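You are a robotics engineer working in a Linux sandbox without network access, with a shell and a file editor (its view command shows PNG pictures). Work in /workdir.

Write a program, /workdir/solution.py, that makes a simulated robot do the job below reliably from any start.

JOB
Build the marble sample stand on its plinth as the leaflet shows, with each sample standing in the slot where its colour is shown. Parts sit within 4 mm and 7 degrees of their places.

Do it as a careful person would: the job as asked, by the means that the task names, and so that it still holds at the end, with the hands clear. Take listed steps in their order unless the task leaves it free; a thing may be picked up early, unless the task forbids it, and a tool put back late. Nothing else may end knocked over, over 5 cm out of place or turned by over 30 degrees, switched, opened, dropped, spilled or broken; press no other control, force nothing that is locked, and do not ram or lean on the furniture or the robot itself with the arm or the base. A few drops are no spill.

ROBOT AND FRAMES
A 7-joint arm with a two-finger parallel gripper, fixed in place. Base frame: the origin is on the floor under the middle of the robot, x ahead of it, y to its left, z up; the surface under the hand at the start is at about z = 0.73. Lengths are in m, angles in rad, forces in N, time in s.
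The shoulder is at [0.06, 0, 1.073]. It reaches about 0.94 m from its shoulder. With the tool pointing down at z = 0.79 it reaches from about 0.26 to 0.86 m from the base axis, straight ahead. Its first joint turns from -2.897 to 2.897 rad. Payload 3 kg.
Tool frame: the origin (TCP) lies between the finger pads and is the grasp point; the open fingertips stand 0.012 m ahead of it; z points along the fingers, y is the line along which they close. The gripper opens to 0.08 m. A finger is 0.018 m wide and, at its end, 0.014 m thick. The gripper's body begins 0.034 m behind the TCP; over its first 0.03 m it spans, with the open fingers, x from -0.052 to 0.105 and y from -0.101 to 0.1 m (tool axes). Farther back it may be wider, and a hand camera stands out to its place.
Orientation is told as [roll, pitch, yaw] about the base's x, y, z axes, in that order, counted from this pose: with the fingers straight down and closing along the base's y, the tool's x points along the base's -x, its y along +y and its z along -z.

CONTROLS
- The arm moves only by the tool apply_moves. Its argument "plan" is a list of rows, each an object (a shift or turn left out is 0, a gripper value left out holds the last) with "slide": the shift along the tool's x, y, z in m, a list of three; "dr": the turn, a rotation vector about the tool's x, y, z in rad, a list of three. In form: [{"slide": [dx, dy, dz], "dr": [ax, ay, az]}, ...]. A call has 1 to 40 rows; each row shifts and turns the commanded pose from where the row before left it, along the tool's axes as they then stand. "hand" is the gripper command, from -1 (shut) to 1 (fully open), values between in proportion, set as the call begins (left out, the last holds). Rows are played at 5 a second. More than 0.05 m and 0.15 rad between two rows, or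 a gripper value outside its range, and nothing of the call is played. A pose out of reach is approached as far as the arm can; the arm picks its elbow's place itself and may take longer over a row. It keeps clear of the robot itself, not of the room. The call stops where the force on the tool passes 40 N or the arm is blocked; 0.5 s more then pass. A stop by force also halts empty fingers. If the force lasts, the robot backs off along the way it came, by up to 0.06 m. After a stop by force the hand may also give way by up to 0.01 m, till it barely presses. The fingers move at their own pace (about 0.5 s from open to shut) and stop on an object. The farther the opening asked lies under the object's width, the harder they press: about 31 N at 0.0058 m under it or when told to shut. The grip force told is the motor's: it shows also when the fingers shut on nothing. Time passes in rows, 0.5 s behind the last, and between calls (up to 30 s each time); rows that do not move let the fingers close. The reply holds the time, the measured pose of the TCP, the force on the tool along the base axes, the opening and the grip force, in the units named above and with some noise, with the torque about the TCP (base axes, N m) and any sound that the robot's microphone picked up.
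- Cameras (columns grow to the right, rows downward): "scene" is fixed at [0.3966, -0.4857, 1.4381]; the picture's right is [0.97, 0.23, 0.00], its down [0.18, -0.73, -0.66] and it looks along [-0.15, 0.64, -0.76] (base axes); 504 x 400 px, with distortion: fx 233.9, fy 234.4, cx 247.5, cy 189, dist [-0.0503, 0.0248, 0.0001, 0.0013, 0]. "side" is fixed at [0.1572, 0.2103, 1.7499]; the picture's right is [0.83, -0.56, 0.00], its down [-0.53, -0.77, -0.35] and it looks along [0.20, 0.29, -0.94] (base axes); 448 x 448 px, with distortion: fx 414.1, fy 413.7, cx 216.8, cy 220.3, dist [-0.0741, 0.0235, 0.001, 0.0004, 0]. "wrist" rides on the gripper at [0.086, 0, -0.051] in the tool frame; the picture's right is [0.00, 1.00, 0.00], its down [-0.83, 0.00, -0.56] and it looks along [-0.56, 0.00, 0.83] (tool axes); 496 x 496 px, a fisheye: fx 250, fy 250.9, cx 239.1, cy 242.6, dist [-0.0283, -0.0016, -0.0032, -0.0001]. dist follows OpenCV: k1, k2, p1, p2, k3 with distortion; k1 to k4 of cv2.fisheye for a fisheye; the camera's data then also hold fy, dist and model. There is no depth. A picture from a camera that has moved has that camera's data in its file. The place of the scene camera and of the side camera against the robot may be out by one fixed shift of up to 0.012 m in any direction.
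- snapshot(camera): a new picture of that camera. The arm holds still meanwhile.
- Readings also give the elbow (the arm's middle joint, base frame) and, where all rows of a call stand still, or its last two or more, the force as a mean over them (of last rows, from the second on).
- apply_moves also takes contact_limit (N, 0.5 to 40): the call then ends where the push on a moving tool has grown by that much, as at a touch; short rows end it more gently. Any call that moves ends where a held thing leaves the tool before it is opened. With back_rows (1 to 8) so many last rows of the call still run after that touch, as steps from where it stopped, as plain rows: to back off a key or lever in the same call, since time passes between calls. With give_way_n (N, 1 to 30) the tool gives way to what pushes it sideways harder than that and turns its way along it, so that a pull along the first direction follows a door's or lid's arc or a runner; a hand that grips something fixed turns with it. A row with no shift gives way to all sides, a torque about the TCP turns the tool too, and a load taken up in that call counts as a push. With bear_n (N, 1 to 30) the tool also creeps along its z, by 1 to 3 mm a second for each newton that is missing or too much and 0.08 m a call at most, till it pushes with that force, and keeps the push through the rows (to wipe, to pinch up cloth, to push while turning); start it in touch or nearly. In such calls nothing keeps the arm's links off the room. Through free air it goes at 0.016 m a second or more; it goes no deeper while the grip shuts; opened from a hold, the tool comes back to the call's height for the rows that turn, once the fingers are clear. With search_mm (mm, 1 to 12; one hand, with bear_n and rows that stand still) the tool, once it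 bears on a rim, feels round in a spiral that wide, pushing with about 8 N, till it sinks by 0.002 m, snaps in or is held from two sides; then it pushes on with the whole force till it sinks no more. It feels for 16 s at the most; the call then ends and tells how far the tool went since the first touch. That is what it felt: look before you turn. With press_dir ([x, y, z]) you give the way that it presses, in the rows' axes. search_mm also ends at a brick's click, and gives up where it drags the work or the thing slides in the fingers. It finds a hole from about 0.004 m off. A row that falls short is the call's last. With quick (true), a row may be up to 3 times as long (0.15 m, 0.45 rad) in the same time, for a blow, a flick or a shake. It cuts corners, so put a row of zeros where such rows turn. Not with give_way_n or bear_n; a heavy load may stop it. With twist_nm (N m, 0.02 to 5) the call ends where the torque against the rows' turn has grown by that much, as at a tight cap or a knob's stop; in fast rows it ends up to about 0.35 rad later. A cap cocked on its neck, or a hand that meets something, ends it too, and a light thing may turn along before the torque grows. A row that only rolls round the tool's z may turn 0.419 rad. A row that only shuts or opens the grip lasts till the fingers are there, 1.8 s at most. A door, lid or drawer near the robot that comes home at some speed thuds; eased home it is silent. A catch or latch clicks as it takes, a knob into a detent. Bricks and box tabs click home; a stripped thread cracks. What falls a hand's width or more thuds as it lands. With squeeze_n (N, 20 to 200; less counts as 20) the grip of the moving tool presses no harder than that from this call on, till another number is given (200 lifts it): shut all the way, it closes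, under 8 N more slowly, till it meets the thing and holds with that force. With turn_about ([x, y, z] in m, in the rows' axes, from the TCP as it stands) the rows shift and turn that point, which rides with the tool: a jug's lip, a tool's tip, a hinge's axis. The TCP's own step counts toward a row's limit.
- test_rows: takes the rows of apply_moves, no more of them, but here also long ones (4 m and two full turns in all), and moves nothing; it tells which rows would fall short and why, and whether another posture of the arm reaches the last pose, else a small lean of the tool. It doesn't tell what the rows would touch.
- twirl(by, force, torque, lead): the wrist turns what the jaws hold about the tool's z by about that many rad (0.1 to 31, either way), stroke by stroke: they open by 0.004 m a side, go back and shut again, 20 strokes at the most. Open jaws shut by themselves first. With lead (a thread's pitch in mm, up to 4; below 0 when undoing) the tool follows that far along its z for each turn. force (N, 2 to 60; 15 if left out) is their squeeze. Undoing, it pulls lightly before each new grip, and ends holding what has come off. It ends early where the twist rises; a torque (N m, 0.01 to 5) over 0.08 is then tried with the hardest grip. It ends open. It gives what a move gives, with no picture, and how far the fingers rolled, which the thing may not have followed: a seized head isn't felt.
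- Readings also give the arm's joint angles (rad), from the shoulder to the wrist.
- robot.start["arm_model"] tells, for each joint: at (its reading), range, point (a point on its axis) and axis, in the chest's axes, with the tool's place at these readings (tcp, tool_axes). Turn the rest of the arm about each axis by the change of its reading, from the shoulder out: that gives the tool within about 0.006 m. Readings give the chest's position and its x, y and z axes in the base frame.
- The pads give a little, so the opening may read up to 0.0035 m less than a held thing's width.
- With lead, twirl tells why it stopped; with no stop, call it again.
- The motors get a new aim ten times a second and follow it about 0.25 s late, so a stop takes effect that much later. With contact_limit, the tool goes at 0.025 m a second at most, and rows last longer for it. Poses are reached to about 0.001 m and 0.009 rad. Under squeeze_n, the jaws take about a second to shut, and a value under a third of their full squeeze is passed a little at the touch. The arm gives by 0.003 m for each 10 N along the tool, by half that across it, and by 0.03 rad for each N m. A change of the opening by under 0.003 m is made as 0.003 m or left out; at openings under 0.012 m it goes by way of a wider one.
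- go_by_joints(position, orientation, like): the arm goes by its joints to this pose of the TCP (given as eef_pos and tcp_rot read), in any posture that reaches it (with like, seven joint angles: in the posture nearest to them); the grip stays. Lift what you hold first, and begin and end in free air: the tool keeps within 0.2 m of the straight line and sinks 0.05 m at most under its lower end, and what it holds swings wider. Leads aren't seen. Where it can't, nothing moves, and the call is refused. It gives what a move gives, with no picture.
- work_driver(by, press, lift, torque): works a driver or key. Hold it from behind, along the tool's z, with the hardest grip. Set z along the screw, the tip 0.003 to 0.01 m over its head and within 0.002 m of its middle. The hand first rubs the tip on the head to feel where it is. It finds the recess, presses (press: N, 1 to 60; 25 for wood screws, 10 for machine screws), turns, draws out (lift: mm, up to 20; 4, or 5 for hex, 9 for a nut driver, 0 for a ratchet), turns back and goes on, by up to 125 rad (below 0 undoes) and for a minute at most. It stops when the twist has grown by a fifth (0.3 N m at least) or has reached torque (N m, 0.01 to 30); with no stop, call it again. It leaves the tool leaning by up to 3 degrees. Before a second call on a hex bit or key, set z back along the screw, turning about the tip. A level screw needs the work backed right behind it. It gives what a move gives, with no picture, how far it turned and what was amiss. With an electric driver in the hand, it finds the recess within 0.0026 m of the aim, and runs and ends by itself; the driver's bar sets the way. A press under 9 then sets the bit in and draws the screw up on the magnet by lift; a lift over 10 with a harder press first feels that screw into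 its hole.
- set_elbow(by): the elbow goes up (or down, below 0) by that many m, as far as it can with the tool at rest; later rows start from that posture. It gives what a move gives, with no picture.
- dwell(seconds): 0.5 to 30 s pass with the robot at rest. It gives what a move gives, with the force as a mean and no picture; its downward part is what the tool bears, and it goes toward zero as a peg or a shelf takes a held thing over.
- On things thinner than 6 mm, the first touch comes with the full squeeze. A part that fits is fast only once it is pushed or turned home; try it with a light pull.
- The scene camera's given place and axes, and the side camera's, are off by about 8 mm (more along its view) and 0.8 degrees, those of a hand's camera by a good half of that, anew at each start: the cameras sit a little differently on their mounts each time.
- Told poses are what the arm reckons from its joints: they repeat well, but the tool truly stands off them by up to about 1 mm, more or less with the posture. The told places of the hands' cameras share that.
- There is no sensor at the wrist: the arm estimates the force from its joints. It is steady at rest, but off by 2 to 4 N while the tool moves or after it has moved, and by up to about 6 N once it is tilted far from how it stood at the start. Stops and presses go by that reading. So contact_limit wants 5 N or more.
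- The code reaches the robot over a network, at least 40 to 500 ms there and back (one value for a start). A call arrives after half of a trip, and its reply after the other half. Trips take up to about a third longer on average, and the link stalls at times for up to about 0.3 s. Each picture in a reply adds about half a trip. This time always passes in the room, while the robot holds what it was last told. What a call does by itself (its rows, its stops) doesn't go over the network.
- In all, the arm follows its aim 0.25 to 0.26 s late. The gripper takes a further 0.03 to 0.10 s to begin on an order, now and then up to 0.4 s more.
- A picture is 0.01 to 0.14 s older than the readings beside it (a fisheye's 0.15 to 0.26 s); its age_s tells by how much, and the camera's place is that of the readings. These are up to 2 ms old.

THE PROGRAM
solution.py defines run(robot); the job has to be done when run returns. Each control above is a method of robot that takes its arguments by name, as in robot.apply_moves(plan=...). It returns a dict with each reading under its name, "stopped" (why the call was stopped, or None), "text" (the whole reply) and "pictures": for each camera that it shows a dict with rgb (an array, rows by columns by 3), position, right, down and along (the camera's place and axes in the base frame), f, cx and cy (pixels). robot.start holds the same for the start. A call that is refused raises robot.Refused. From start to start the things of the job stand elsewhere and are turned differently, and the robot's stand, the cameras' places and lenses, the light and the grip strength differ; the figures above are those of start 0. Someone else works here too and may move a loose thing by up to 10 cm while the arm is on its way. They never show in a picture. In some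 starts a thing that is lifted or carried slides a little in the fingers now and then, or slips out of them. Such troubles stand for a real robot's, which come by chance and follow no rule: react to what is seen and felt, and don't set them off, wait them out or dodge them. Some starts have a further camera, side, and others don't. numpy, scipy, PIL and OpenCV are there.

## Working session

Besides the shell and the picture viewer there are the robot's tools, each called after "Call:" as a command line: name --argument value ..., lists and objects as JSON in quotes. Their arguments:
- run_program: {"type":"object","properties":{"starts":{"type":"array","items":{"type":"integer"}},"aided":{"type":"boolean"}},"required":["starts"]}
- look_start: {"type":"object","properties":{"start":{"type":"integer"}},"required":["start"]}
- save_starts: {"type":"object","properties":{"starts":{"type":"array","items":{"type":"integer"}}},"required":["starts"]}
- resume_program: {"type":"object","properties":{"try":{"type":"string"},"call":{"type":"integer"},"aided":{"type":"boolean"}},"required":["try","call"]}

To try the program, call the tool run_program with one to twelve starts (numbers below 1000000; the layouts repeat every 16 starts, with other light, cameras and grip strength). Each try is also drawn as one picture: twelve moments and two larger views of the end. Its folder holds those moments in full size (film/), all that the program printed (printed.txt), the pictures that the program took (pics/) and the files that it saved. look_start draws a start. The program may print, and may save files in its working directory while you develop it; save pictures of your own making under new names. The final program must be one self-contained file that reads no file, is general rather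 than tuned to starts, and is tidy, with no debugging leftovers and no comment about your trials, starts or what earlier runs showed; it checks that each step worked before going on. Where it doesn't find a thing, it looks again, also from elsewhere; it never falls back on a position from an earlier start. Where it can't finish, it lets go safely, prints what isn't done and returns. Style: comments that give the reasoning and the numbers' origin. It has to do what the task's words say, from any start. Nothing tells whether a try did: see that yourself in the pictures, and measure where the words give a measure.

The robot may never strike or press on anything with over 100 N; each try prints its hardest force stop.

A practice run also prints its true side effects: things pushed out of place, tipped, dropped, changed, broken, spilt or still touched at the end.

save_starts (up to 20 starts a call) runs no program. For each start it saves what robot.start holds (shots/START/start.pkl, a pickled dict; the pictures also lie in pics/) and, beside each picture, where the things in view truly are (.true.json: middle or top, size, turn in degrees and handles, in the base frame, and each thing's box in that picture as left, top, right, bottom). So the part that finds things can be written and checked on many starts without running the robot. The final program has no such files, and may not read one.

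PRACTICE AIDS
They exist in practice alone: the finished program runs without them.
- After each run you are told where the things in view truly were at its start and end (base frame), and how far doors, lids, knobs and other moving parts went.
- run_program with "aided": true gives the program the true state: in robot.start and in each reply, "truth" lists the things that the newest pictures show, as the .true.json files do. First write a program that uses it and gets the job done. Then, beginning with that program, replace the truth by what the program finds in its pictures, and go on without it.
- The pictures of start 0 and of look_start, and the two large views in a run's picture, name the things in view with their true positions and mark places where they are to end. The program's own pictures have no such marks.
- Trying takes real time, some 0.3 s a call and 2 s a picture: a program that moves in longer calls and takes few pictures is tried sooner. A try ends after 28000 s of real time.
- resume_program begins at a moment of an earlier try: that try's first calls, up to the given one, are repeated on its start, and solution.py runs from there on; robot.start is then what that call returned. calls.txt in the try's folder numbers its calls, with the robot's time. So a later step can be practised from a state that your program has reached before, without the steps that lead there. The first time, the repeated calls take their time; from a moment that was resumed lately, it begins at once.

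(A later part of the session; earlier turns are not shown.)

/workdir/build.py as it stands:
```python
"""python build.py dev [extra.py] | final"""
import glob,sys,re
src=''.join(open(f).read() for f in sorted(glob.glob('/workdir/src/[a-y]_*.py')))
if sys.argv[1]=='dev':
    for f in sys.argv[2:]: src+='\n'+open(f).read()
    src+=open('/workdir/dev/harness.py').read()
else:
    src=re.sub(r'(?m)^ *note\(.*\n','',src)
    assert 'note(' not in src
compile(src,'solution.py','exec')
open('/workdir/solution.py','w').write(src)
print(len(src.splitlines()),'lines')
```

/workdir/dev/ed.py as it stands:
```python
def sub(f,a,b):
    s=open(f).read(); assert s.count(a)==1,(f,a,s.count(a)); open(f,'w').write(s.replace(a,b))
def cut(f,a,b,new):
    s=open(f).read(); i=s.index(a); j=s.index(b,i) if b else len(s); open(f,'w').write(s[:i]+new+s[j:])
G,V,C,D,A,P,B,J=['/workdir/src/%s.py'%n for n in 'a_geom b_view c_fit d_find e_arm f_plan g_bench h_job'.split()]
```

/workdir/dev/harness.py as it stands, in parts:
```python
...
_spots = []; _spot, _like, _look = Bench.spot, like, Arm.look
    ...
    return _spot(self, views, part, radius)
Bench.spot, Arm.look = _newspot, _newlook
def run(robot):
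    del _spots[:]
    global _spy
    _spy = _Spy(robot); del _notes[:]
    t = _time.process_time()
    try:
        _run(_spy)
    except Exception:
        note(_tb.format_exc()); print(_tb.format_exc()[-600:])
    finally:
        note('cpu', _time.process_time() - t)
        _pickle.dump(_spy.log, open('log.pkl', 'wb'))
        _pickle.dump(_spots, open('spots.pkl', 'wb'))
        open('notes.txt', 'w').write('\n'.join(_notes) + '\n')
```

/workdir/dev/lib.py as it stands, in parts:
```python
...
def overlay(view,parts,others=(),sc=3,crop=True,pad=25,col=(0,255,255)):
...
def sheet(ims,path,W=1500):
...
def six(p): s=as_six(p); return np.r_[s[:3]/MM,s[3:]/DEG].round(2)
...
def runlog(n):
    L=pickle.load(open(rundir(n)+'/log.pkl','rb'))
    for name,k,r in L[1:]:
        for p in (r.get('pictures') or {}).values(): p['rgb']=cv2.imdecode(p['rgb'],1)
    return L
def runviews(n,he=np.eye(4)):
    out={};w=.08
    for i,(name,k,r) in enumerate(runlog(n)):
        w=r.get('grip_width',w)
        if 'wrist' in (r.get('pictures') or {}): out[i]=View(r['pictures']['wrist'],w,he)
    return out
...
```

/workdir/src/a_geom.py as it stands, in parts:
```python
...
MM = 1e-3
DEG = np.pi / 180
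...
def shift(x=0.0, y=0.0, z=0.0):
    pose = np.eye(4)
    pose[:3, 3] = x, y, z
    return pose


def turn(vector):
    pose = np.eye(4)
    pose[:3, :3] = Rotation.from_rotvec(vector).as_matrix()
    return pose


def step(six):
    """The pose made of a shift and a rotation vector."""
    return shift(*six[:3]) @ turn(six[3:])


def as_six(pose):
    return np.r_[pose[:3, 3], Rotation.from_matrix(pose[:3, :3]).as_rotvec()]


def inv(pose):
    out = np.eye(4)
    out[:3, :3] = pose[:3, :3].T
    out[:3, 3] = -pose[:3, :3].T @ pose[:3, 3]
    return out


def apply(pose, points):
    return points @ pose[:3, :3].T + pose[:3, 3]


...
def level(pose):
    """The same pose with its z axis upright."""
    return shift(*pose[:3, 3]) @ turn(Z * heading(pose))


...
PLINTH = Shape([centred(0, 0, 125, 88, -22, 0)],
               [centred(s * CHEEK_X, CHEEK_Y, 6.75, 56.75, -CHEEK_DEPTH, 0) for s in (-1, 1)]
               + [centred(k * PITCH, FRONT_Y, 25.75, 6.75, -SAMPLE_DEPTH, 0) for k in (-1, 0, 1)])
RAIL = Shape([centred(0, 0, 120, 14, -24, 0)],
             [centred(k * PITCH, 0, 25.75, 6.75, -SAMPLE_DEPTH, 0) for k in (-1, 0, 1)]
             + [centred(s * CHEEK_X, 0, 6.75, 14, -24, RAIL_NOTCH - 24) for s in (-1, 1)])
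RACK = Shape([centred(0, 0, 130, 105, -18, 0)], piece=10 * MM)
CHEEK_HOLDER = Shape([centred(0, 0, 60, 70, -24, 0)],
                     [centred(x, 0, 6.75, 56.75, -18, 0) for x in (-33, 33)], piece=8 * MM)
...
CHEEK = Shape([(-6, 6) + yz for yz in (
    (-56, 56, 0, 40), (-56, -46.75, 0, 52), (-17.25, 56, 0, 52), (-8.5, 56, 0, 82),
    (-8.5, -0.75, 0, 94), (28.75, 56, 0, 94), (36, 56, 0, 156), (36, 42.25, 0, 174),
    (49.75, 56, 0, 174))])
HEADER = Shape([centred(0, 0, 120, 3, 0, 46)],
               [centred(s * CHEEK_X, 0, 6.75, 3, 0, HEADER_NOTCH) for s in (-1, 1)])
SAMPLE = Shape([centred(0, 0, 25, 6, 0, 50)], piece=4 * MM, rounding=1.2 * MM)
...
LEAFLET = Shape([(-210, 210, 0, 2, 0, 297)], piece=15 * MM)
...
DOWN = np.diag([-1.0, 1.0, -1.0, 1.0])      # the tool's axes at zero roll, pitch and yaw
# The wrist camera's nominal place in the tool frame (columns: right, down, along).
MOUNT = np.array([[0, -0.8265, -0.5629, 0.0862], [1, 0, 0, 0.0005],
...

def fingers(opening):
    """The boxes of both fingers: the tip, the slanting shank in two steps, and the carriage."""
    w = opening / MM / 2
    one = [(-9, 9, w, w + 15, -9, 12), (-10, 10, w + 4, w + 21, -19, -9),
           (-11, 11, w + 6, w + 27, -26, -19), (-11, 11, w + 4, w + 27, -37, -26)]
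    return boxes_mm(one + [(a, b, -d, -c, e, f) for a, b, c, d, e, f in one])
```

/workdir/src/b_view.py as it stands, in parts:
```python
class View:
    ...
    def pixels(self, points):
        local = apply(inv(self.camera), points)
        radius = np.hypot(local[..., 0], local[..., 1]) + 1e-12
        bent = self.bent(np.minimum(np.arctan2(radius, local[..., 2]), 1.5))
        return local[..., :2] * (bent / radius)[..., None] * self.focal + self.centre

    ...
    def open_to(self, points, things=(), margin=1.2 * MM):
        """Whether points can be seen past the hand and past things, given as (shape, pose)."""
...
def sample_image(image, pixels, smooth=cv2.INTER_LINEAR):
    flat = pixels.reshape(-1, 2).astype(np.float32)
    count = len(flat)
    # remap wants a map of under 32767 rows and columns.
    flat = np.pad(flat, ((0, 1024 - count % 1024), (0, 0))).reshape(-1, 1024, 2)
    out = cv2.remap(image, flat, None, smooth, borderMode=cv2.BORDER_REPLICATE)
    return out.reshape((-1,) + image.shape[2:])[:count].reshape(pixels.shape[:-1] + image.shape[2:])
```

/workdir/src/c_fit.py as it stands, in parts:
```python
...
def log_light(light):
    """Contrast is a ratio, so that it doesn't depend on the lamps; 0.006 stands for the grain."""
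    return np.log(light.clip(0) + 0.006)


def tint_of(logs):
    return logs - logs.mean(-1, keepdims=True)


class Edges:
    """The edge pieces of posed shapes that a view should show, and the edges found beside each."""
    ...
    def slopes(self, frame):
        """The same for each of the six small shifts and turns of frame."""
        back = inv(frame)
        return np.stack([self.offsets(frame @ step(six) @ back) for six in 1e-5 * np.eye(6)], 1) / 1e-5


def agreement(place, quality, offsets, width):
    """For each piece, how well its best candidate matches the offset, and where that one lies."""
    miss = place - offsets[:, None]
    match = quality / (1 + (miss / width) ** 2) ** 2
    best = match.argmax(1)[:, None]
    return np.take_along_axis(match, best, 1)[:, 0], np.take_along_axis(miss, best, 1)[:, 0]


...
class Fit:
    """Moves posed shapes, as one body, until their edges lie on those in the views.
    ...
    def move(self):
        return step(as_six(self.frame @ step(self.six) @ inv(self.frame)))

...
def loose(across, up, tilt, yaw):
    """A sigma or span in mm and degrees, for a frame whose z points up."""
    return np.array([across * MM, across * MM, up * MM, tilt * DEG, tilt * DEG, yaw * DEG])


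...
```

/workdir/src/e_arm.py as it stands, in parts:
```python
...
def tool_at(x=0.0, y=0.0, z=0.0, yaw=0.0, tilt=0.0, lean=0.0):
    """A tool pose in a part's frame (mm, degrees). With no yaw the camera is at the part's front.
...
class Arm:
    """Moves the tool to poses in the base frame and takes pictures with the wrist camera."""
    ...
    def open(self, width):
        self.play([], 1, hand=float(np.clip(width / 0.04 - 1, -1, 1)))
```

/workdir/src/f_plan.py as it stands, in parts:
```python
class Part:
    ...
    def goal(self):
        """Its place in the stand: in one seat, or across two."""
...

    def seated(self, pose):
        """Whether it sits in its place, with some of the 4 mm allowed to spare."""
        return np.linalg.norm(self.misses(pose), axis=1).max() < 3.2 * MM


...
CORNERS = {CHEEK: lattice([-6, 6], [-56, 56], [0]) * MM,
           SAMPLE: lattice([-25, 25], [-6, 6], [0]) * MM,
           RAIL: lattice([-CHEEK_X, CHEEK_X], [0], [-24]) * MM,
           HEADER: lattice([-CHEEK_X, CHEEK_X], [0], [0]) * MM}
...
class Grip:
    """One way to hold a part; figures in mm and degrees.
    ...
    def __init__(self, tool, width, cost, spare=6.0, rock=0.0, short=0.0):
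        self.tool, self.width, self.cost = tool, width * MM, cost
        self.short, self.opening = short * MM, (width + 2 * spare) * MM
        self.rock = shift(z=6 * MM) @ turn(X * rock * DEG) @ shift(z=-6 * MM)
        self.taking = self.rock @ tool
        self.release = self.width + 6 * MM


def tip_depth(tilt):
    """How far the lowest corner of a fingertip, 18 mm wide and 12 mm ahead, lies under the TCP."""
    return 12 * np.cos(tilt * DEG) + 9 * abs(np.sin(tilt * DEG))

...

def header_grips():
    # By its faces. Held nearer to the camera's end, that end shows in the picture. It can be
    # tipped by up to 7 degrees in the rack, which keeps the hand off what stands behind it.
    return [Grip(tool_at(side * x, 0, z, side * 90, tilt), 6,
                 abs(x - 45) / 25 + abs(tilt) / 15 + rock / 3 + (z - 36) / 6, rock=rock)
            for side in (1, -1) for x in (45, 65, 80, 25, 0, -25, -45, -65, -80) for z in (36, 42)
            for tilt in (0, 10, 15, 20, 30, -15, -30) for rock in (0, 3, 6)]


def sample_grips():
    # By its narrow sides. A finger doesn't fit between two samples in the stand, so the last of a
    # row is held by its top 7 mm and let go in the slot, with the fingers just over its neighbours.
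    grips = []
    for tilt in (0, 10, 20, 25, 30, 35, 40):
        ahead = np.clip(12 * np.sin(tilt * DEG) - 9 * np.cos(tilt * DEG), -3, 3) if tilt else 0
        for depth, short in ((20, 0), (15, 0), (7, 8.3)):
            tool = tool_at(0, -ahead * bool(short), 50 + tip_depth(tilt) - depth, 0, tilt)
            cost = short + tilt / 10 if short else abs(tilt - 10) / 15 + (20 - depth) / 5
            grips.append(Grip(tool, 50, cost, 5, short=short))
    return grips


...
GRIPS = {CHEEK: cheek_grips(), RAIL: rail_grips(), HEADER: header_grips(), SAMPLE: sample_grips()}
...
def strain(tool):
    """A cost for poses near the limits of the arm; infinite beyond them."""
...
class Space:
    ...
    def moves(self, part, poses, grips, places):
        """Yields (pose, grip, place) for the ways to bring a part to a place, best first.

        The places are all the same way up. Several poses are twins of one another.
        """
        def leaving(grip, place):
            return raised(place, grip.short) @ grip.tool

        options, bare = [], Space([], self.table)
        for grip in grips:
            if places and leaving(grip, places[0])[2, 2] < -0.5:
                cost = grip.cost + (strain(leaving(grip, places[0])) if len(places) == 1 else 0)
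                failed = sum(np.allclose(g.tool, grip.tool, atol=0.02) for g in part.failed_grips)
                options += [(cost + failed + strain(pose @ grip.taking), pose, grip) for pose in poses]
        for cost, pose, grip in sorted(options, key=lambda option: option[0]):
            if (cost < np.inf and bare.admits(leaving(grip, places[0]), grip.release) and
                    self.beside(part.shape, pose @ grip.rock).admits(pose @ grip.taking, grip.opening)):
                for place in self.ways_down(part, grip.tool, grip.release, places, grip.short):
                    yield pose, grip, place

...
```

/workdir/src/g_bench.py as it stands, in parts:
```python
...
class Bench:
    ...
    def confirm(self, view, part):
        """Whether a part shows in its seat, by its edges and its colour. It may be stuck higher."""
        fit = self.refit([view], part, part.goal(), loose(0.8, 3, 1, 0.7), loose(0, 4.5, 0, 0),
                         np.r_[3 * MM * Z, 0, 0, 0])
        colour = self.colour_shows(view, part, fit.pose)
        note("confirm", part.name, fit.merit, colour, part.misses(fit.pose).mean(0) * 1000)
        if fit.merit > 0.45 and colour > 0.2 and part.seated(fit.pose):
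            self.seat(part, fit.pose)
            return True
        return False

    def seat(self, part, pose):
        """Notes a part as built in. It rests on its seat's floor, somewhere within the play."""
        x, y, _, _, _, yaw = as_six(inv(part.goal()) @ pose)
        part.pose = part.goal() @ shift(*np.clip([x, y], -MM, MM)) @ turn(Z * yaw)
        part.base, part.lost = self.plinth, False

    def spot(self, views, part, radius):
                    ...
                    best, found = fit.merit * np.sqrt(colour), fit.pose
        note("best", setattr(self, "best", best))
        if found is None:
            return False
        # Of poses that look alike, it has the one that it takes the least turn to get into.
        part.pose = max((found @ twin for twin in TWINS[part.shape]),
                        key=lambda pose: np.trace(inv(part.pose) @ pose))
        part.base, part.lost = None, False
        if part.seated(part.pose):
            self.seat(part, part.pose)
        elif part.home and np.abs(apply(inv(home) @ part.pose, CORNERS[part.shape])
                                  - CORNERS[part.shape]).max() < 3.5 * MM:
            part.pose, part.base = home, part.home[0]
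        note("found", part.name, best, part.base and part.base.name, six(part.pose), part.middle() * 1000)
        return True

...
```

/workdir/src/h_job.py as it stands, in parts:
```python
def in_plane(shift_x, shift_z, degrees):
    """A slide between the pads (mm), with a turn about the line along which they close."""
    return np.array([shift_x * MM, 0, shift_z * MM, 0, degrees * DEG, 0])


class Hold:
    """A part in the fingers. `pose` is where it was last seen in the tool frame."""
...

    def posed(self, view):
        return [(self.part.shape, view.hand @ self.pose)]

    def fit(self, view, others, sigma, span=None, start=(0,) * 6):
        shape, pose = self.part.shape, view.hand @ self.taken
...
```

View /workdir/pics/t.png

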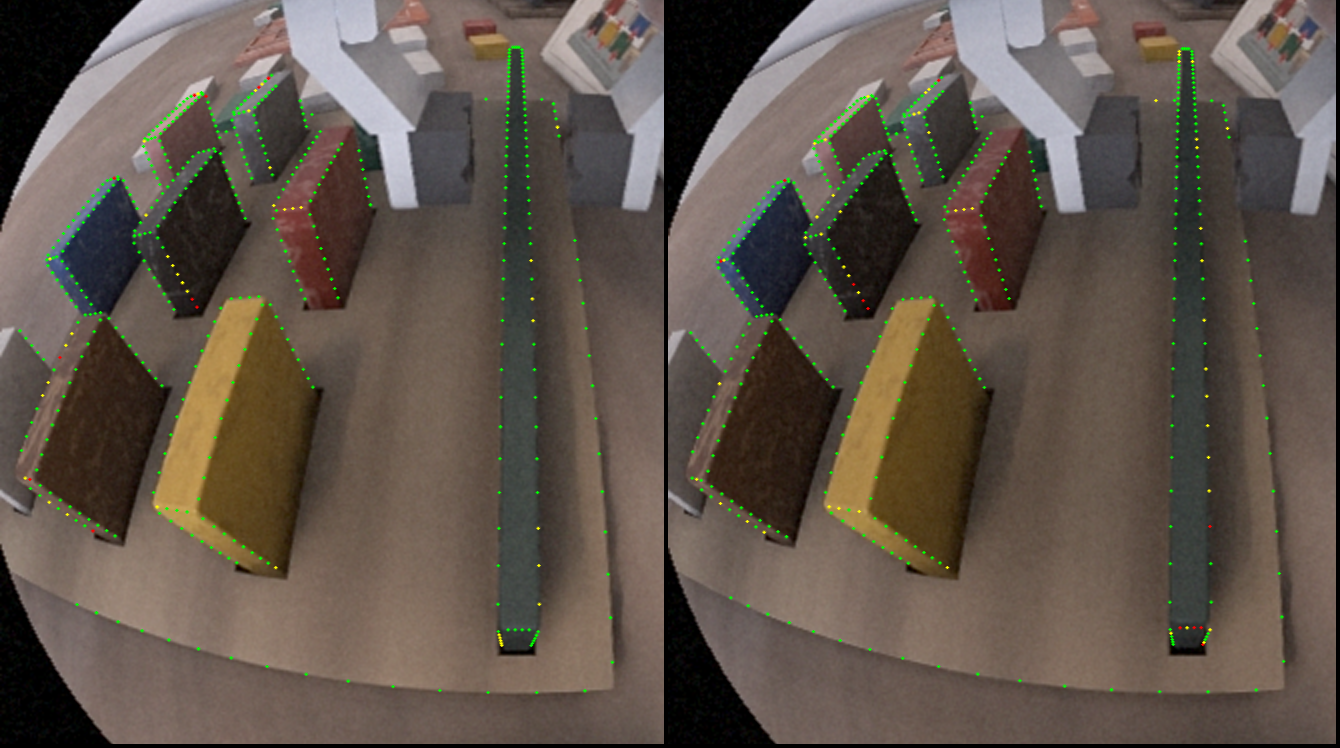

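```bash
cd /workdir && python - <<'E'
exec(open('dev/lib.py').read())
L=runlog('20_116'); V=runviews('20_116')
def tool(r):
    R=np.eye(4);R[:3,:3]=Rotation.from_euler('xyz',r['tcp_rot']).as_matrix();return shift(*r['eef_pos'])@R@DOWN
print(L[136][2].keys(), L[136][2]['text'][:400])
for i in sorted(V):
    if 130<i<200:
        print(i,six(inv(tool(L[i-1][2]))@V[i].hand), np.array(L[i-1][2]['eef_pos'])*1000, len(L[i-1][1].get('plan',[])))
for i in list(range(135,142))+list(range(153,161)):
    if 'eef_pos' in L[i][2]: print(i,np.array(L[i][2]['eef_pos'])*1000,np.array(L[i][2]['tcp_rot'])/DEG,L[i][2]['joint angles'])
E
```

```text
dict_keys(['stopped', 'text', 'taken', 'truth', 'pictures']) taken
132 [ 0.68 -0.89  0.   -0.02  0.09  0.07] [681.4   0.8 873.5] 6
136 [ 1.06 -1.32  0.11 -0.02  0.17  0.04] [733.8 245.6 814.1] 14
142 [ 0.83 -1.19 -0.04 -0.03  0.21  0.07] [733.7 246.6 824.2] 2
148 [-0.14 -1.66  0.07  0.03  0.18  0.09] [679.4 226.7 993.2] 13
150 [ 0.73 -0.84 -0.3  -0.02  0.18  0.15] [740.4 190.2 994.5] 13
152 [-1.   -0.98 -0.1   0.08  0.06 -0.02] [703.8 291.7 994.9] 22
155 [ 0.85 -1.06 -0.02 -0.06  0.19  0.08] [733.3 244.7 813.6] 22
161 [ 0.99 -1.17  0.01  0.02  0.1   0.05] [734.1 245.5 824.4] 2
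163 [ 0.93 -0.78 -0.18 -0.03  0.17  0.08] [713.  -43.7 972. ] 17
165 [ 0.87 -0.56 -0.17 -0.1   0.12  0.07] [712.7 -44.3 953.8] 7
167 [ 1.05 -0.95 -0.12 -0.02  0.12  0.09] [712.5 -45.1 953.4] 7
169 [ 1.05 -1.2  -0.12 -0.07  0.1   0.11] [712.5 -45.3 953.6] 7
171 [ 1.13 -0.73 -0.25 -0.01  0.09  0.14] [712.9 -44.6 953.5] 7
179 [ 1.04 -1.04 -0.09 -0.14  0.16  0.09] [713.1 -45.4 931.9] 13
182 [ 0.9  -1.09 -0.01 -0.04  0.1   0.12] [711.6 -46.2 952.8] 7
184 [ 0.74 -0.9  -0.19 -0.07  0.12  0.03] [711.6 -47.6 952.1] 7
186 [ 1.1  -1.06  0.06 -0.07  0.16  0.07] [711.9 -46.6 952.9] 7
188 [ 0.91 -0.97 -0.15 -0.1   0.11  0.05] [712.6 -47.8 952.6] 7
190 [ 0.73 -0.82 -0.56 -0.03  0.06  0.11] [712.3 -47.  951.7] 7
198 [ 1.18 -0.93 -0.06 -0.03  0.14  0.1 ] [712.8 -47.1 930.9] 14
135 [733.8 245.6 814.1] [ 0.    -0.229 75.974] [0.475, 0.852, -0.157, 1.471, 0.164, 0.829, -1.066]
137 [733.5 245.6 774. ] [ 0.    -0.229 75.974] [0.464, 0.929, -0.143, 1.445, 0.168, 0.777, -1.066]
138 [733.5 245.6 774.1] [ 0.    -0.229 75.974] [0.464, 0.929, -0.143, 1.445, 0.168, 0.777, -1.066]
139 [734.2 245.9 774.5] [ 0.    -0.229 75.974] [0.464, 0.93, -0.143, 1.442, 0.166, 0.78, -1.066]
140 [733.6 246.2 795.8] [ 0.    -0.115 75.974] [0.468, 0.885, -0.145, 1.461, 0.159, 0.805, -1.063]
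141 [733.7 246.6 824.2] [ 0.    -0.229 75.974] [0.469, 0.834, -0.148, 1.475, 0.148, 0.843, -1.056]
153 [703.5 291.9 994.1] [  0.     -8.594 -49.733] [0.925, 0.618, -0.597, 1.515, 0.216, 1.061, 1.192]
154 [733.3 244.7 813.6] [ 0.229  0.    76.089] [0.407, 0.846, -0.072, 1.47, 0.075, 0.831, -1.021]
156 [733.8 245.7 774.2] [-0.172 -0.115 75.573] [0.424, 0.923, -0.091, 1.449, 0.105, 0.77, -1.025]
157 [733.9 246.2 773.4] [ 0.229 -0.286 75.573] [0.419, 0.927, -0.087, 1.443, 0.108, 0.775, -1.03]
158 [733.8 246.4 774.5] [ 0.229 -0.286 75.573] [0.419, 0.925, -0.087, 1.443, 0.108, 0.777, -1.03]
159 [733.9 245.4 796.3] [ 0.229 -0.286 75.573] [0.419, 0.881, -0.087, 1.459, 0.103, 0.805, -1.028]
160 [734.1 245.5 824.4] [ 0.229 -0.286 75.573] [0.419, 0.829, -0.089, 1.475, 0.096, 0.841, -1.025]
```

```bash
cd /workdir && python - <<'E'
exec(open('dev/lib.py').read())
he=step(np.r_[np.array([1.21,-1.2,8.61])*MM,np.array([.22,-.02,-.24])*DEG])
V=runviews('20_116',he)
g=GRIPS[HEADER][0]; print(six(g.tool))
ims=[]
for i,x0 in ((142,-.64),(161,.54),(171,.54)):
    v=V[i]; hand=v.hand@shift(y=.53*MM)
    pose=hand@shift(x0*MM)@inv(g.tool)
    pts=apply(pose,HEADER.core);pts=pts[v.open_to(pts)]
    tint=np.median(tint_of(log_light(sample_image(v.light,v.pixels(pts)))),0)
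    R=[]
    for x in (-3,-2,-1,0,1,2):
        for th in (-3,0,3):
            f=Fit([v],[(HEADER,pose)],hand,np.array([3*MM,.5*MM,5*MM,1*DEG,5*DEG,1*DEG]),(),None,in_plane(x,0,th),tint)
            R.append((f.merit,f.support,f.six/loose(1,1,1,1),f))
    R.sort(key=lambda r:-r[0])
    for r in R[:5]: print(i,round(r[0],2),round(r[1],2),r[2],np.sqrt(np.diag(r[3].cover))/loose(1,1,1,1))
    ims.append(overlay(v,[(HEADER,R[0][3].move@pose)],sc=3))
sheet(ims,'pics/t.png',2000)
E
```

```text
[ 45.   0.  36. 180.  -0.   0.]
142 0.78 0.8 [-1.733  0.006  0.43  -0.014 -0.195 -0.017] [1.886 0.051 0.307 0.148 0.212 0.045]
142 0.58 0.78 [ 2.645  0.004 -0.22   0.032  0.028 -0.026] [2.073 0.05  0.322 0.158 0.245 0.044]
142 0.48 0.65 [ 1.496  0.19  -0.873 -0.816 -1.461 -0.085] [2.175 0.059 0.363 0.24  0.241 0.05 ]
142 0.45 0.6 [ 1.483  0.259  0.997 -1.232 -1.984  0.055] [2.454 0.063 0.506 0.268 0.246 0.054]
142 0.44 0.75 [ 1.311 -0.013  0.049  0.033  0.168  0.002] [2.166 0.052 0.321 0.149 0.271 0.045]
161 0.74 0.76 [-1.377 -0.045 -0.198 -0.012  0.082  0.027] [1.875 0.05  0.307 0.138 0.209 0.043]
161 0.48 0.64 [-1.308 -0.256  1.33   0.278  2.228  0.243] [1.667 0.064 0.343 0.133 0.197 0.056]
161 0.47 0.61 [-1.    -0.297  1.478  0.296  2.541  0.291] [1.681 0.068 0.347 0.133 0.205 0.058]
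161 0.46 0.62 [-1.024 -0.236  1.614  0.185  2.564  0.222] [1.717 0.071 0.342 0.135 0.227 0.062]
161 0.43 0.58 [ 0.333  0.014 -0.023 -0.124 -3.274  0.184] [2.401 0.065 0.475 0.282 0.216 0.053]
171 0.78 0.82 [-1.492 -0.016  0.071 -0.282  0.298  0.019] [1.852 0.048 0.313 0.157 0.216 0.041]
171 0.51 0.67 [-2.553 -0.195  1.153  0.49   1.912  0.119] [1.556 0.057 0.367 0.165 0.193 0.05 ]
171 0.51 0.69 [-2.499 -0.214  1.057  0.629  1.704  0.101] [1.887 0.057 0.35  0.169 0.247 0.049]
171 0.5 0.67 [ 1.095  0.059  0.703 -0.304 -2.859  0.135] [2.333 0.059 0.459 0.262 0.218 0.048]
171 0.5 0.64 [ 0.227  0.023  1.076 -0.005 -2.772  0.145] [2.185 0.058 0.455 0.23  0.222 0.049]
```

View /workdir/pics/t.png

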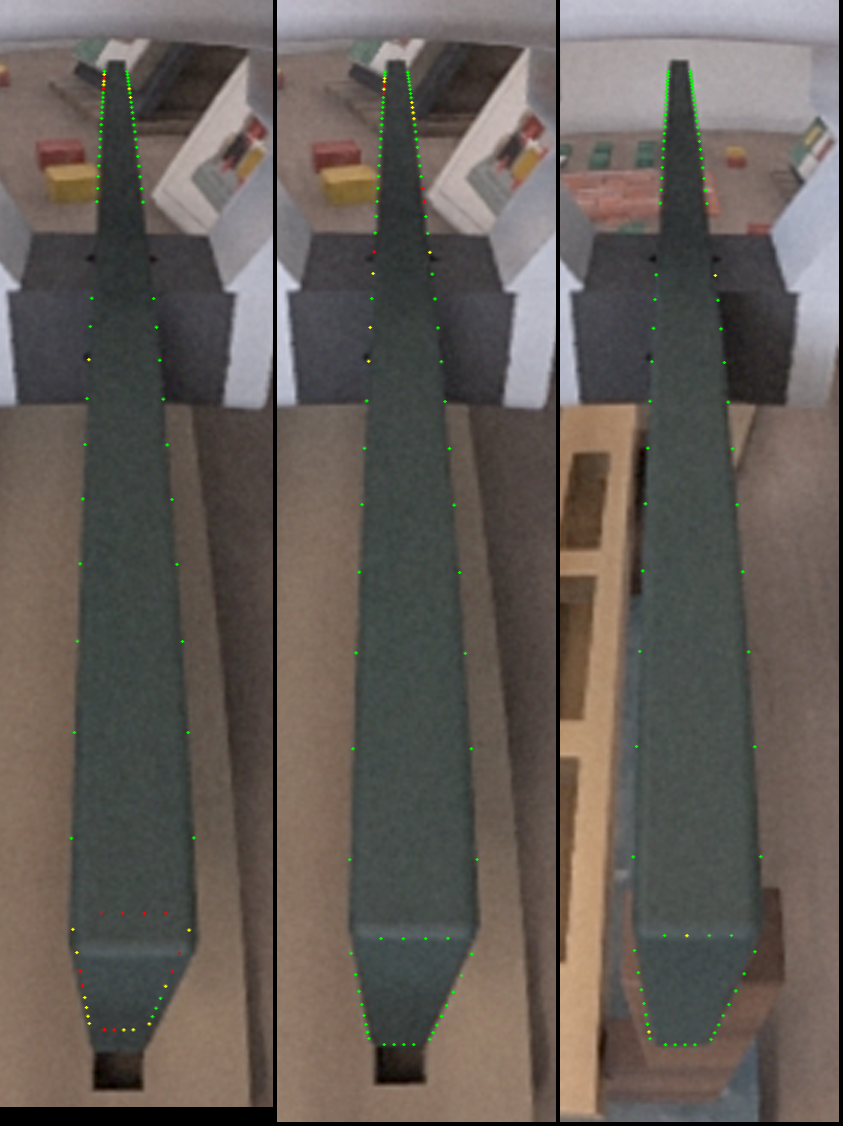

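```bash
cd /workdir && python - <<'E'
exec(open('dev/lib.py').read())
he=step(np.r_[np.array([1.21,-1.2,8.61])*MM,np.array([.22,-.02,-.24])*DEG])
V=runviews('20_116',he)
g=GRIPS[HEADER][0]
for i,x0 in ((142,-.64),(161,.54)):
    v=V[i]; hand=v.hand@shift(y=.53*MM)
    pose=hand@shift(x0*MM)@inv(g.tool)
    print('cam in hand',six(inv(hand)@v.camera)[:3], 'cam in part',apply(inv(pose),v.camera[:3,3])*1000)
    for x in (-3,-2,-1.5,-1,0,1):
        e=Edges(v,[(HEADER,hand@shift(x*MM)@inv(hand)@pose)],(),3)
        m=agreement(e.place,e.quality,np.zeros(len(e.place)),1.5)[0]
        print(i,x,np.bincount(e.way,e.weight,3),np.bincount(e.way,e.weight*m,3))
E
```

```text
cam in hand [ 82.34   1.18 -43.31] cam in part [127.98   -1.18   79.305]
142 -3 [34.958  6.149 12.439] [27.604  0.702  3.126]
142 -2 [35.174  6.156 11.919] [27.932  0.69   2.363]
142 -1.5 [35.283  6.159 11.623] [27.992  0.498  3.716]
142 -1 [35.394  6.163 11.287] [28.435  0.673  4.343]
142 0 [37.619  6.169 10.612] [29.655  2.355  9.591]
142 1 [37.85   6.176  9.848] [30.409  1.066  3.755]
cam in hand [ 82.34   1.18 -43.31] cam in part [126.8    -1.18   79.305]
161 -3 [35.213  6.157 11.812] [25.377  0.47   5.231]
161 -2 [35.434  6.164 11.166] [25.763  2.129  7.882]
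161 -1.5 [37.547  6.167 10.828] [26.313  4.479  9.913]
161 -1 [37.66   6.17  10.491] [26.814  1.226  5.626]
161 0 [37.892  6.177  9.704] [26.933  0.608  1.255]
161 1 [36.474  6.183  8.826] [26.335  1.829  1.494]
```

```bash
cd /workdir && python - <<'E'
exec(open('dev/lib.py').read())
he=step(np.r_[np.array([1.21,-1.2,8.61])*MM,np.array([.22,-.02,-.24])*DEG])
V=runviews('20_116',he)
g=GRIPS[HEADER][0]
for i,x0 in ((142,-.64),(161,.54)):
    v=V[i]; hand=v.hand@shift(y=.53*MM)
    pose=hand@shift(x0*MM)@inv(g.tool)
    pts=apply(pose,HEADER.core);pts=pts[v.open_to(pts)]
    tint=np.median(tint_of(log_light(sample_image(v.light,v.pixels(pts)))),0)
    for x in (-3,-2,-1,0,1,2):
        f=Fit([v],[(HEADER,pose)],hand,np.array([3*MM,.5*MM,5*MM,1*DEG,5*DEG,1*DEG]),(),None,in_plane(x,0,0),tint)
        e=f.edges[0]
        print(i,x,f.six/loose(1,1,1,1),round(f.merit,2),np.bincount(e.way,e.weight,3),np.sqrt(np.diag(f.cover))[0]*1000, np.abs(e.slopes(hand)[e.way==1,0]).round()/1000)
E
```

```text
142 -3 [-1.194  0.067  0.523 -0.522  0.637  0.041] 0.34 [35.768  6.171 12.282] 2.582778326507442 [2.1   2.099 2.099 2.098 4.933 4.931 4.925 4.917]
142 -2 [ 1.311 -0.013  0.049  0.033  0.168  0.002] 0.44 [37.888  6.179 11.266] 2.1660510938673214 [2.094 2.094 2.094 2.093 4.977 4.975 4.97  4.962]
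142 -1 [-1.056  0.055  0.34  -0.405  0.218  0.019] 0.37 [35.618  6.161 11.586] 2.35205680463428 [2.087 2.087 2.087 2.086 4.898 4.896 4.892 4.884]
142 0 [-1.733  0.006  0.43  -0.014 -0.195 -0.017] 0.78 [37.774  6.173 10.131] 1.885697990128244 [2.08  2.08  2.08  2.079 4.942 4.942 4.938 4.931]
142 1 [-0.576  0.053  0.195 -0.38   0.133  0.014] 0.4 [35.563  6.141 11.42 ] 2.2613817781629835 [2.073 2.072 2.072 2.072 4.806 4.805 4.801 4.795]
142 2 [ 2.645  0.004 -0.22   0.032  0.028 -0.026] 0.58 [40.232  6.136 10.137] 2.072923108073237 [2.061 2.061 2.061 2.06  4.785 4.786 4.784 4.78 ]
161 -3 [-0.844  0.006  0.131 -0.363  0.502  0.049] 0.34 [43.408  6.211 10.236] 2.383766693701968 [2.107 2.107 2.107 2.106 5.127 5.126 5.121 5.112]
161 -2 [-0.147  0.028  0.32  -0.391  0.525  0.027] 0.31 [44.22   6.235  8.125] 2.7027498429631813 [2.1   2.1   2.1   2.099 5.179 5.178 5.173 5.164]
161 -1 [-1.377 -0.045 -0.198 -0.012  0.082  0.027] 0.74 [43.238  6.18  10.689] 1.8748982537025565 [2.093 2.093 2.092 2.092 4.987 4.986 4.982 4.974]
161 0 [-0.067 -0.032 -0.072 -0.081  0.314  0.031] 0.36 [43.778  6.205  9.478] 2.568196735829434 [2.096 2.096 2.096 2.095 5.083 5.083 5.079 5.071]
161 1 [ 0.08   0.004 -0.176 -0.265  0.153  0.022] 0.37 [43.607  6.186  9.2  ] 2.5798732810362317 [2.083 2.083 2.082 2.082 4.992 4.992 4.988 4.981]
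161 2 [ 0.428 -0.015 -0.409 -0.093 -0.086  0.016] 0.38 [38.086  6.187  8.803] 2.61719446458149 [2.077 2.077 2.076 2.076 4.981 4.98  4.975 4.967]
```

```bash
cd /workdir && cp -r src old/src_v6 && python - <<'E'
exec(open('dev/ed.py').read())
cut(G,"# The wrist camera's nominal place","\n\n\ndef fingers","""# The wrist camera's nominal place in the tool frame (its axes: right, down, along).
MOUNT = shift(0.0862, 0.0005, -0.0511) @ turn(-Y * 34.26 * DEG) @ turn(Z * 90 * DEG)""")
E
python - <<'E'
exec(open('dev/lib.py').read())
print(MOUNT)
he=step(np.r_[np.array([1.21,-1.2,8.61])*MM,np.array([.22,-.02,-.24])*DEG])
V=runviews('20_116',he)
g=GRIPS[HEADER][0]
for i,x0 in ((142,-.64),(161,.54)):
    v=V[i]; hand=v.hand@shift(y=.53*MM)
    pose=hand@shift(x0*MM)@inv(g.tool)
    pts=apply(pose,HEADER.core);pts=pts[v.open_to(pts)]
    tint=np.median(tint_of(log_light(sample_image(v.light,v.pixels(pts)))),0)
    for x in (-3,-2,-1,0,1,2):
        f=Fit([v],[(HEADER,pose)],hand,np.array([3*MM,.5*MM,5*MM,1*DEG,5*DEG,1*DEG]),(),None,in_plane(x,0,0),tint)
        e=f.edges[0]
        print(i,x,f.six/loose(1,1,1,1),round(f.merit,2),np.sqrt(np.diag(f.cover))/loose(1,1,1,1))
E
cat dev/slips.py; ls dev
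```

```text
[[ 0.    -0.826 -0.563  0.086]
 [ 1.     0.     0.     0.001]
 [ 0.    -0.563  0.826 -0.051]
 [ 0.     0.     0.     1.   ]]
142 -3 [-3.024  0.168  0.118 -0.996 -0.01   0.001] 0.37 [0.156 0.065 0.428 0.222 0.325 0.052]
142 -2 [-0.931  0.072  0.051 -0.444 -0.019  0.008] 0.38 [0.13  0.059 0.43  0.178 0.332 0.05 ]
142 -1 [ 0.056  0.009 -0.004 -0.048 -0.193 -0.011] 0.44 [0.202 0.058 0.404 0.189 0.389 0.049]
142 0 [ 0.167 -0.018  0.446  0.022  0.304  0.007] 0.72 [0.073 0.054 0.366 0.157 0.211 0.046]
142 1 [ 0.377  0.006  0.069  0.005 -0.261 -0.021] 0.72 [0.079 0.055 0.378 0.168 0.23  0.047]
142 2 [ 1.494  0.043 -0.918  0.197 -1.446 -0.099] 0.49 [0.138 0.068 0.379 0.285 0.26  0.051]
161 -3 [-2.473  0.008 -0.403 -0.349  0.199  0.057] 0.36 [0.155 0.062 0.451 0.183 0.373 0.05 ]
161 -2 [-1.739 -0.059  0.255  0.042  0.843  0.037] 0.77 [0.073 0.059 0.356 0.147 0.166 0.049]
161 -1 [-1.406 -0.048 -0.234  0.005  0.097  0.034] 0.75 [0.074 0.058 0.366 0.158 0.177 0.049]
161 0 [-1.41  -0.053 -0.209  0.01   0.101  0.038] 0.74 [0.072 0.054 0.347 0.157 0.172 0.046]
161 1 [ 0.93  -0.038 -0.384  0.055 -0.031  0.015] 0.36 [0.114 0.083 0.394 0.415 0.319 0.046]
161 2 [ 2.108 -0.142 -0.169  0.598  0.166  0.019] 0.35 [0.118 0.086 0.39  0.433 0.293 0.049]
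exec(open('/workdir/dev/lib.py').read())
for d in sorted(glob.glob('/workdir/runs/0*')):
    if not os.path.exists(d+'/log.pkl') or int(d.split('/')[-1][:3])<int(sys.argv[1]): continue
    L=pickle.load(open(d+'/log.pkl','rb'));c=None;n=0
    for i,(nm,k,r) in enumerate(L):
        if k.get('hand')==-1: c=r;ci=i;n+=1
        if 'left the tool' in (r.get('stopped') or ''):
            print(d.split('/')[-1],i,'grip',n,'w%.0f'%(c['grip_width']*1000),'dt %.1f'%(r['time']-c['time']),'d',((np.array(r['eef_pos'])-c['eef_pos'])*1000).round(),'rows',len(k['plan']),r['stopped'][:18],'|',r['text'][-90:].replace('\n',' ') if 'thud' in r['text'] else '')
base0.py
check.py
downs.py
drop.sh
ed.py
fall_test.py
fitplinth.py
harness.py
he9.npy
hold_test.py
lib.py
n.sh
plan_test.py
slips.py
sp.sh
spots.py
view.py
vis0.py
x_drift.py
x_drop.py
x_inject.py
x_survey.py
x_wobble.py
```

```bash
cd /workdir && cat dev/hold_test.py dev/downs.py dev/x_inject.py dev/x_wobble.py dev/x_drift.py | cut -c1-220; ls runs | tr '\n' ' '
```

```text
exec(open('/workdir/dev/lib.py').read())
# usage: hold_test.py RUN [calls] : Hold.measure from wrong priors must come to the same pose
def cases(run):
    first={}
    for f in old_fits(run):
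        if f['who'][:2]==['fit','measure']: first.setdefault(f['i'],[]).append(f)
    return first
def hold_of(f,prior=None):
    A=f['args'];v=A['views'][0];sh,p=A['parts'][0]
    h=Hold.__new__(Hold);h.part=type('P',(),{'shape':sh});h.pose=h.taken=inv(v.hand)@p if prior is None else prior
    h.level=inv(v.hand)@A['frame'];h.merit=.7
    return h,v,sh,A['others']
note=lambda *a:None
if __name__=='__main__':
    run=sys.argv[1];C=cases(run);rng=np.random.default_rng(0);ims=[]
    for i in map(int,sys.argv[2:]):
        h,v,sh,o=hold_of(C[i][-1])
        try: h.measure(v,o)
        except Trouble as t: print(i,t);continue
        ref=h.pose;out=[];ims.append(overlay(v,[(sh,v.hand@ref)],o,sc=2,pad=15))
        d0=np.abs(apply(inv(hold_of(C[i][-1])[0].pose)@ref,CORNERS[sh])-CORNERS[sh]).max(0)*1000
        for k in range(8):
            s=[1.5,4,8,8][k%4];e=in_plane(*rng.uniform(-s,s,3))
            g=hold_of(C[i][-1],h.level@step(e)@inv(h.level)@ref)[0];g.merit=h.merit
            try:
                g.measure(v,o);d=np.abs(apply(inv(ref)@g.pose,CORNERS[sh])-CORNERS[sh]).max(0)*1000
                out.append('%.1f/%.1f(%.0f)'%(d[:2].max(),d[2],g.merit*100))
            except Trouble: out.append('lost')
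        print(i,C[i][-1]['shape'],'m%.2f'%h.merit,'moved',d0.round(1),' '.join(out))
    sheet(ims,'/tmp/a.png',1600)
import sys,re,glob
for d in sorted(glob.glob('/workdir/runs/%03d_start*'%int(sys.argv[1])),key=lambda d:int(d.split('start')[-1])):
    o=[]
    for l in open(d+'/notes.txt'):
        m=re.match(r'\[(\d+)\] down (.*) (True|False) (\[.*?\]) ',l)
        if m:
            h=eval(m[4]);n=m[2].split()
            o.append('%s:%s%s %.0f/%.0f'%(m[1],n[0][0],n[-2][0] if len(n)>2 else n[-1][0].upper(),min(h),max(h)))
        elif '] search' in l: o.append('S')
        elif 'TROUBLE' in l: o.append('!!'+l.split()[0])
    print(d.split('/')[-1],' '.join(o))

_rng = np.random.default_rng(1)
def INJECT(part):
    e = _rng.choice([-1, 1]) * np.array([0, {SAMPLE: 1.6, HEADER: 1.0}.get(part.shape, 0), 0]) * MM
    if part.shape is SAMPLE: e[0] = _rng.uniform(-1, 1) * MM
    note("inject", e * 1000)
    return e
def run(robot):
    arm = Arm(robot)
    rng = np.random.default_rng(1)
    P = shift(0.648, 0, 0.752) @ turn(-Z * np.pi / 2)
    poses = [P @ tool_at(104, 22, 230, 0, 30), P @ tool_at(0, -12, 220, -90, 0), P @ tool_at(-62, -58, 200, 0, 10), P @ tool_at(45, 66, 250, 90, 0)]
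    for ip, base in enumerate(poses):
        arm.go(raised(arm.pose, 0.05), base, rest=3)
        for rep in range(4):
            for var in "ABCD":
                t = shift(*rng.uniform(-.7, .7, 2) * MM, 0) @ base
                shake = turn(np.full(3, 0.015))
                if var == "A": way = [shift(2 * MM, 2 * MM, 5 * MM) @ t @ shake] * 2 + [t]
                if var == "B": way = [shift(2 * MM, 2 * MM, 11 * MM) @ t @ shake] * 2 + [raised(t, h * MM) for h in (8, 8, 4, 0)]
                if var == "C": way = [raised(t, h * MM) for h in (8, 8, 8, 4, 0)]
                if var == "D": way = [shift(2 * MM, 2 * MM, 11 * MM) @ t @ shake] * 2 + [shift(-1 * MM, -1 * MM, 10 * MM) @ t @ turn(np.full(3, -0.008))] * 2 + [raised(t, h * MM) for h in (8, 8, 4, 0)]
                arm.play(way, 4)
                h = arm.pose; f0 = arm.force
                out = [six(inv(shift(*t[:3, 3])) @ h @ inv(t) @ shift(*t[:3, 3]))]
                for d in (2.5, 2.5):
                    arm.play([raised(arm.aim, -d * MM / 2), raised(arm.aim, -d * MM)], contact_limit=12)
                    out.append(six(inv(shift(*h[:3, 3])) @ arm.pose @ inv(h) @ shift(*h[:3, 3])))
                note("W", ip, var, np.concatenate(out + [f0, arm.force]))
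def run(robot):
    arm = Arm(robot)
    out = {}
    for name, P, T in [("H90", shift(.648, 0, .752) @ turn(-Z * np.pi / 2), tool_at(45, 66, 200, 90)),
                       ("H45", shift(.423, .564, .752) @ turn(-Z * np.pi / 4), tool_at(45, 66, 200, 90)),
                       ("R45", shift(.423, .564, .752) @ turn(-Z * np.pi / 4), tool_at(0, -12, 170, -90)),
                       ("S90", shift(.648, 0, .752) @ turn(-Z * np.pi / 2), tool_at(62, 34, 170, 0, 30)),
                       ("S45", shift(.529, .458, .752) @ turn(-Z * np.pi / 4), tool_at(-62, -58, 150, 0, 10))]:
        target = P @ T
        arm.go(raised(target, 0.02), rest=3)
        for variant in range(3):
            rows = []
            for rep in range(3):
                def err(t):
                    return apply(inv(P), arm.pose[:3, 3])[:2] * 1000 - apply(inv(P), t[:3, 3])[:2] * 1000, wrap(heading(arm.pose) - heading(t)) / DEG
                for _ in range(2):
                    if variant == 0:
                        arm.settle(target)
                    elif variant == 1:
                        detour = shift(2 * MM, 2 * MM, 9 * MM) @ target @ turn(np.full(3, 0.015))
                        arm.play(arm.line([detour, raised(target, 5 * MM)]) + [raised(target, 5 * MM)] + [raised(target, h * MM) for h in (3.3, 1.7, 0)], 3)
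                    else:
                        arm.play([raised(target, 6 * MM)] * 2 + [raised(target, h * MM) for h in (4, 2, 0)], 3)
                    e0 = err(target)
                row = [np.r_[e0]]
                for d in (3, 15, 33):
                    keep = arm.aim, arm.landings
                    poses = between(arm.target, raised(arm.target, -(d - (0, 3, 15)[(3, 15, 33).index(d)]) * MM), 1.2 * MM)
                    arm.play(poses, contact_limit=7)
                    arm.aim = poses[-1]
                    row.append(np.r_[err(target)] - row[0])
                arm.go(raised(target, 0.02), rest=1)
                rows.append(np.concatenate(row))
            for r in rows: note(name, variant, r)
002_start3 003_start9 004_start11 005_start9 006_start9 007_start16 007_start19 007_start24 007_start31 008_start9 009_start20 009_start27 009_start9 010_start20 011_start20 012_start20 013_start21 013_start32 013_start35 013_start47 014_start48 014_start49 014_start50 014_start52 014_start53 014_start54 014_start55 014_start56 014_start57 014_start58 014_start60 014_start61 015_start48 016_start52 016_start53 016_start54 017_start35 017_start57 017_start60 017_start61 018_start100 018_start101 018_start102 018_start103 018_start104 018_start105 018_start106 018_start107 019_start108 019_start109 019_start110 019_start111 019_start112 019_start113 019_start114 019_start115 020_start116 020_start117 020_start118 020_start119 020_start120 020_start121 
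```

```bash
cd /workdir && python - <<'E'
exec(open('dev/ed.py').read())
cut(P,"    def seated(self, pose):","\n\n\ndef posed",'''    def stands_at(self, place, pose):
        """Whether pose is at a place, with some of the 4 mm and 7 degrees allowed to spare."""
        error, corners = inv(place) @ pose, CORNERS[self.shape]
        return (np.linalg.norm(apply(error, corners) - corners, axis=1).max() < 3.3 * MM
                and np.linalg.norm(as_six(error)[3:]) < 5 * DEG)''')
sub(B,"part.seated(fit.pose)","part.stands_at(part.goal(), fit.pose)")
cut(B,"        if part.seated(part.pose):","            part.pose, part.base = home",'''        if part.stands_at(part.goal(), part.pose):
            self.seat(part, part.pose)
        elif part.home and part.stands_at(home, part.pose):
''')
cut(P,"def header_grips():","def sample_grips",'''def header_grips():
    # By its faces. Held nearer to the camera's end, that end shows in the picture. It can be
    # tipped forward in the rack's slot, which keeps the hand off what stands behind it.
    return [Grip(tool_at(side * x, 0, z, side * 90, tilt), 6,
                 abs(x - 45) / 25 + abs(tilt) / 15 + rock / 3 + (z - 36) / 6,
                 max(6, 3 + 0.75 * rock), rock)
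            for side in (1, -1) for x in (45, 65, 80, 25, 0, -25, -45, -65, -80) for z in (36, 42)
            for tilt in (0, 10, 15, 20, 30, -15, -30) for rock in (0, 3, 6, 11, 16)]


''')
sub(P,'''        self.taking = self.rock @ tool
        self.release = self.width + 6 * MM
''','''        self.taking = self.rock @ tool
        self.release = self.width + 6 * MM

    def suits(self, pose):
        """A slot's play lets a part be tipped up to 7 degrees off the upright, and no farther."""
        return self.rock[2, 1] == 0 or (pose @ self.rock)[2, 2] > np.cos(7 * DEG)
''')
sub(P,"options += [(cost + failed + strain(pose @ grip.taking), pose, grip) for pose in poses]",
'''options += [(cost + failed + strain(pose @ grip.taking), pose, grip)
                            for pose in poses if grip.suits(pose)]''')
s=open('dev/harness.py').read()
s=s.replace("Bench.spot, Arm.look = _newspot, _newlook\n",'''Bench.spot, Arm.look = _newspot, _newlook
_holds = []; _measure = Hold.measure
_shapes = dict(PLINTH=PLINTH, RAIL=RAIL, RACK=RACK, CHEEK_HOLDER=CHEEK_HOLDER, CHEEK=CHEEK, HEADER=HEADER, SAMPLE=SAMPLE, LEAFLET=LEAFLET)
def _sname(sh): return [k for k, v in _shapes.items() if v is sh][0]
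def _newmeasure(self, view, others):
    v = view
    rec = dict(i=v.idx, view=(v.idx, v.camera.copy(), v.hand.copy(), v.hand_boxes, v.table), part=self.part.name, shape=_sname(self.part.shape),
        taken=self.taken.copy(), level=self.level.copy(), merit=self.merit, others=[(_sname(s), p.copy()) for s, p in others])
    _holds.append(rec)
    _measure(self, view, others)
    rec['pose'], rec['after'] = self.pose.copy(), self.merit
Hold.measure = _newmeasure
''').replace("del _spots[:]","del _spots[:], _holds[:]").replace("        open('notes.txt'","        _pickle.dump(_holds, open('holds.pkl', 'wb'))\n        open('notes.txt'")
open('dev/harness.py','w').write(s)
E
python build.py dev; cat dev/plan_test.py | cut -c1-200; (time python dev/plan_test.py 3 5 15) 2>&1 | cut -c1-200 | tail -60
```

```text
1928 lines
# plans all grips and routes on the 16 layouts from the truth, with no robot
exec(open('/workdir/dev/lib.py').read())
import time
LEAF={3:(.442,.784,-47),0:(.366,.822,-35),15:(.364,.868,-44),8:(.573,.706,-53),9:(.781,.279,-87.6)}
PL={15:(.423,.564,-45),1:(.648,-.1,-90),3:(.529,.458,-45),7:(.4875,.4935,-45),13:(.648,-.1,-90),14:(.529,.458,-45)}
class FakeArm:
    width=.08
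    def go(s,*t,**k): s.pose=t[-1]; s.way.append(len(t))
    def open(s,w): s.width=w
def world(i):
    global colour_at,match_colours
    T=truth(i);g=lambda n:[t for t in T if t['name']==n]
    j=Job.__new__(Job);j.arm=FakeArm();j.arm.way=[];b=j.bench=Bench(j.arm)
    P=tpose(g('stand plinth')[0],.752) if g('stand plinth') else shift(*PL[i][:2],.752)@turn(Z*PL[i][2]*DEG)
    b.plinth=Part('plinth',PLINTH,P,GREEN_STONE)
    rack=tpose(g('header sign')[0],.736)@inv(HEADER_HELD)
    cs=sorted(g('stepped cheek'),key=lambda t:-t['centre'][1]);holder=tpose(cs[0],.736)@inv(CHEEKS_HELD[0])
    leaf=shift(*LEAF[i][:2],.733)@turn(Z*LEAF[i][2]*DEG) if i in LEAF else shift(5,5,0)
    old=colour_at,match_colours
    colour_at=lambda *a:np.zeros(3);match_colours=lambda *a:([4,8,6,7,2,1,5,0,3],1)
    b.list_parts([],rack,holder,leaf,*[tpose(t,.754) for t in g('slotted rail')])
    colour_at,match_colours=old
    j.arm.pose=P@looking_at(0,0,0,300,75,15)
    return j
def carry(j,p,out):
    b=j.bench
    for k in range(5):
        g,place=b.plan(p);tool=p.pose@g.taking
        out.append('%s(%s t%d r%d %.3f%s)'%(p.name[:4] if p.shape is not SAMPLE else 's',','.join('%d'%round(x*1000) for x in g.tool[:3,3]),round(np.degrees(np.arccos(min(1,-tool[2,2])))),round(six(g.
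        j.travel(over(tool,.04),g.opening);j.bench.hold=Hold(p,g,tool);p.base=None;j.arm.pose=raised(tool,.05);j.arm.width=g.width
        end=p.goal() if place is None else place
        j.travel(raised(end,SINK[p.shape]+.02 if place is None else .025)@g.tool)
        j.bench.hold=None;p.pose=end;p.lost=False;j.arm.pose=raised(end@g.tool,.045+g.short);j.arm.width=g.release
        if place is None: p.base=b.plinth;return
    raise Trouble('relays without end')
if __name__=='__main__':
  note=lambda *a:None
  for i in map(int,sys.argv[1:]):
    j=world(i);out=[];t=time.time()
    for p in j.bench.parts:
        try: carry(j,p,out)
        except Trouble as e: out.append('!!'+p.name+str(e));j.bench.hold=None;p.pose=p.goal();p.lost=False
    print(i,round(time.time()-t),' '.join(out))
3 3 left(0,2,70 t30 r0 0.652) righ(0,2,70 t30 r0 0.663) fron(0,0,-8 t0 r0 0.411) back(0,0,-8 t0 r0 0.609) head(45,0,36 t12 r6 0.690) s(0,0,43 t10 r0 0.605) s(0,0,44 t20 r0 0.669) s(0,0,39 t0 r0 0.653 
5 2 left(0,2,70 t25 r0 0.574) righ(0,2,70 t25 r0 0.612) fron(0,0,-8 t0 r0 0.522) back(0,0,-8 t0 r0 0.254) head(45,0,36 t0 r0 0.550) s(0,0,43 t10 r0 0.457) s(0,0,43 t10 r0 0.552) s(0,0,55 t0 r0 0.478) 
15 4 left(0,2,70 t30 r0 0.545) righ(0,2,70 t25 r0 0.554) fron(0,0,-8 t0 r0 0.535) back(0,0,-8 t0 r0 0.420) head(80,0,42 t16 r6 0.712) s(0,0,43 t10 r0 0.641) s(0,0,44 t20 r0 0.704) s(0,0,39 t0 r0 0.689

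real	0m9.412s
user	0m9.405s
sys	0m0.090s
```

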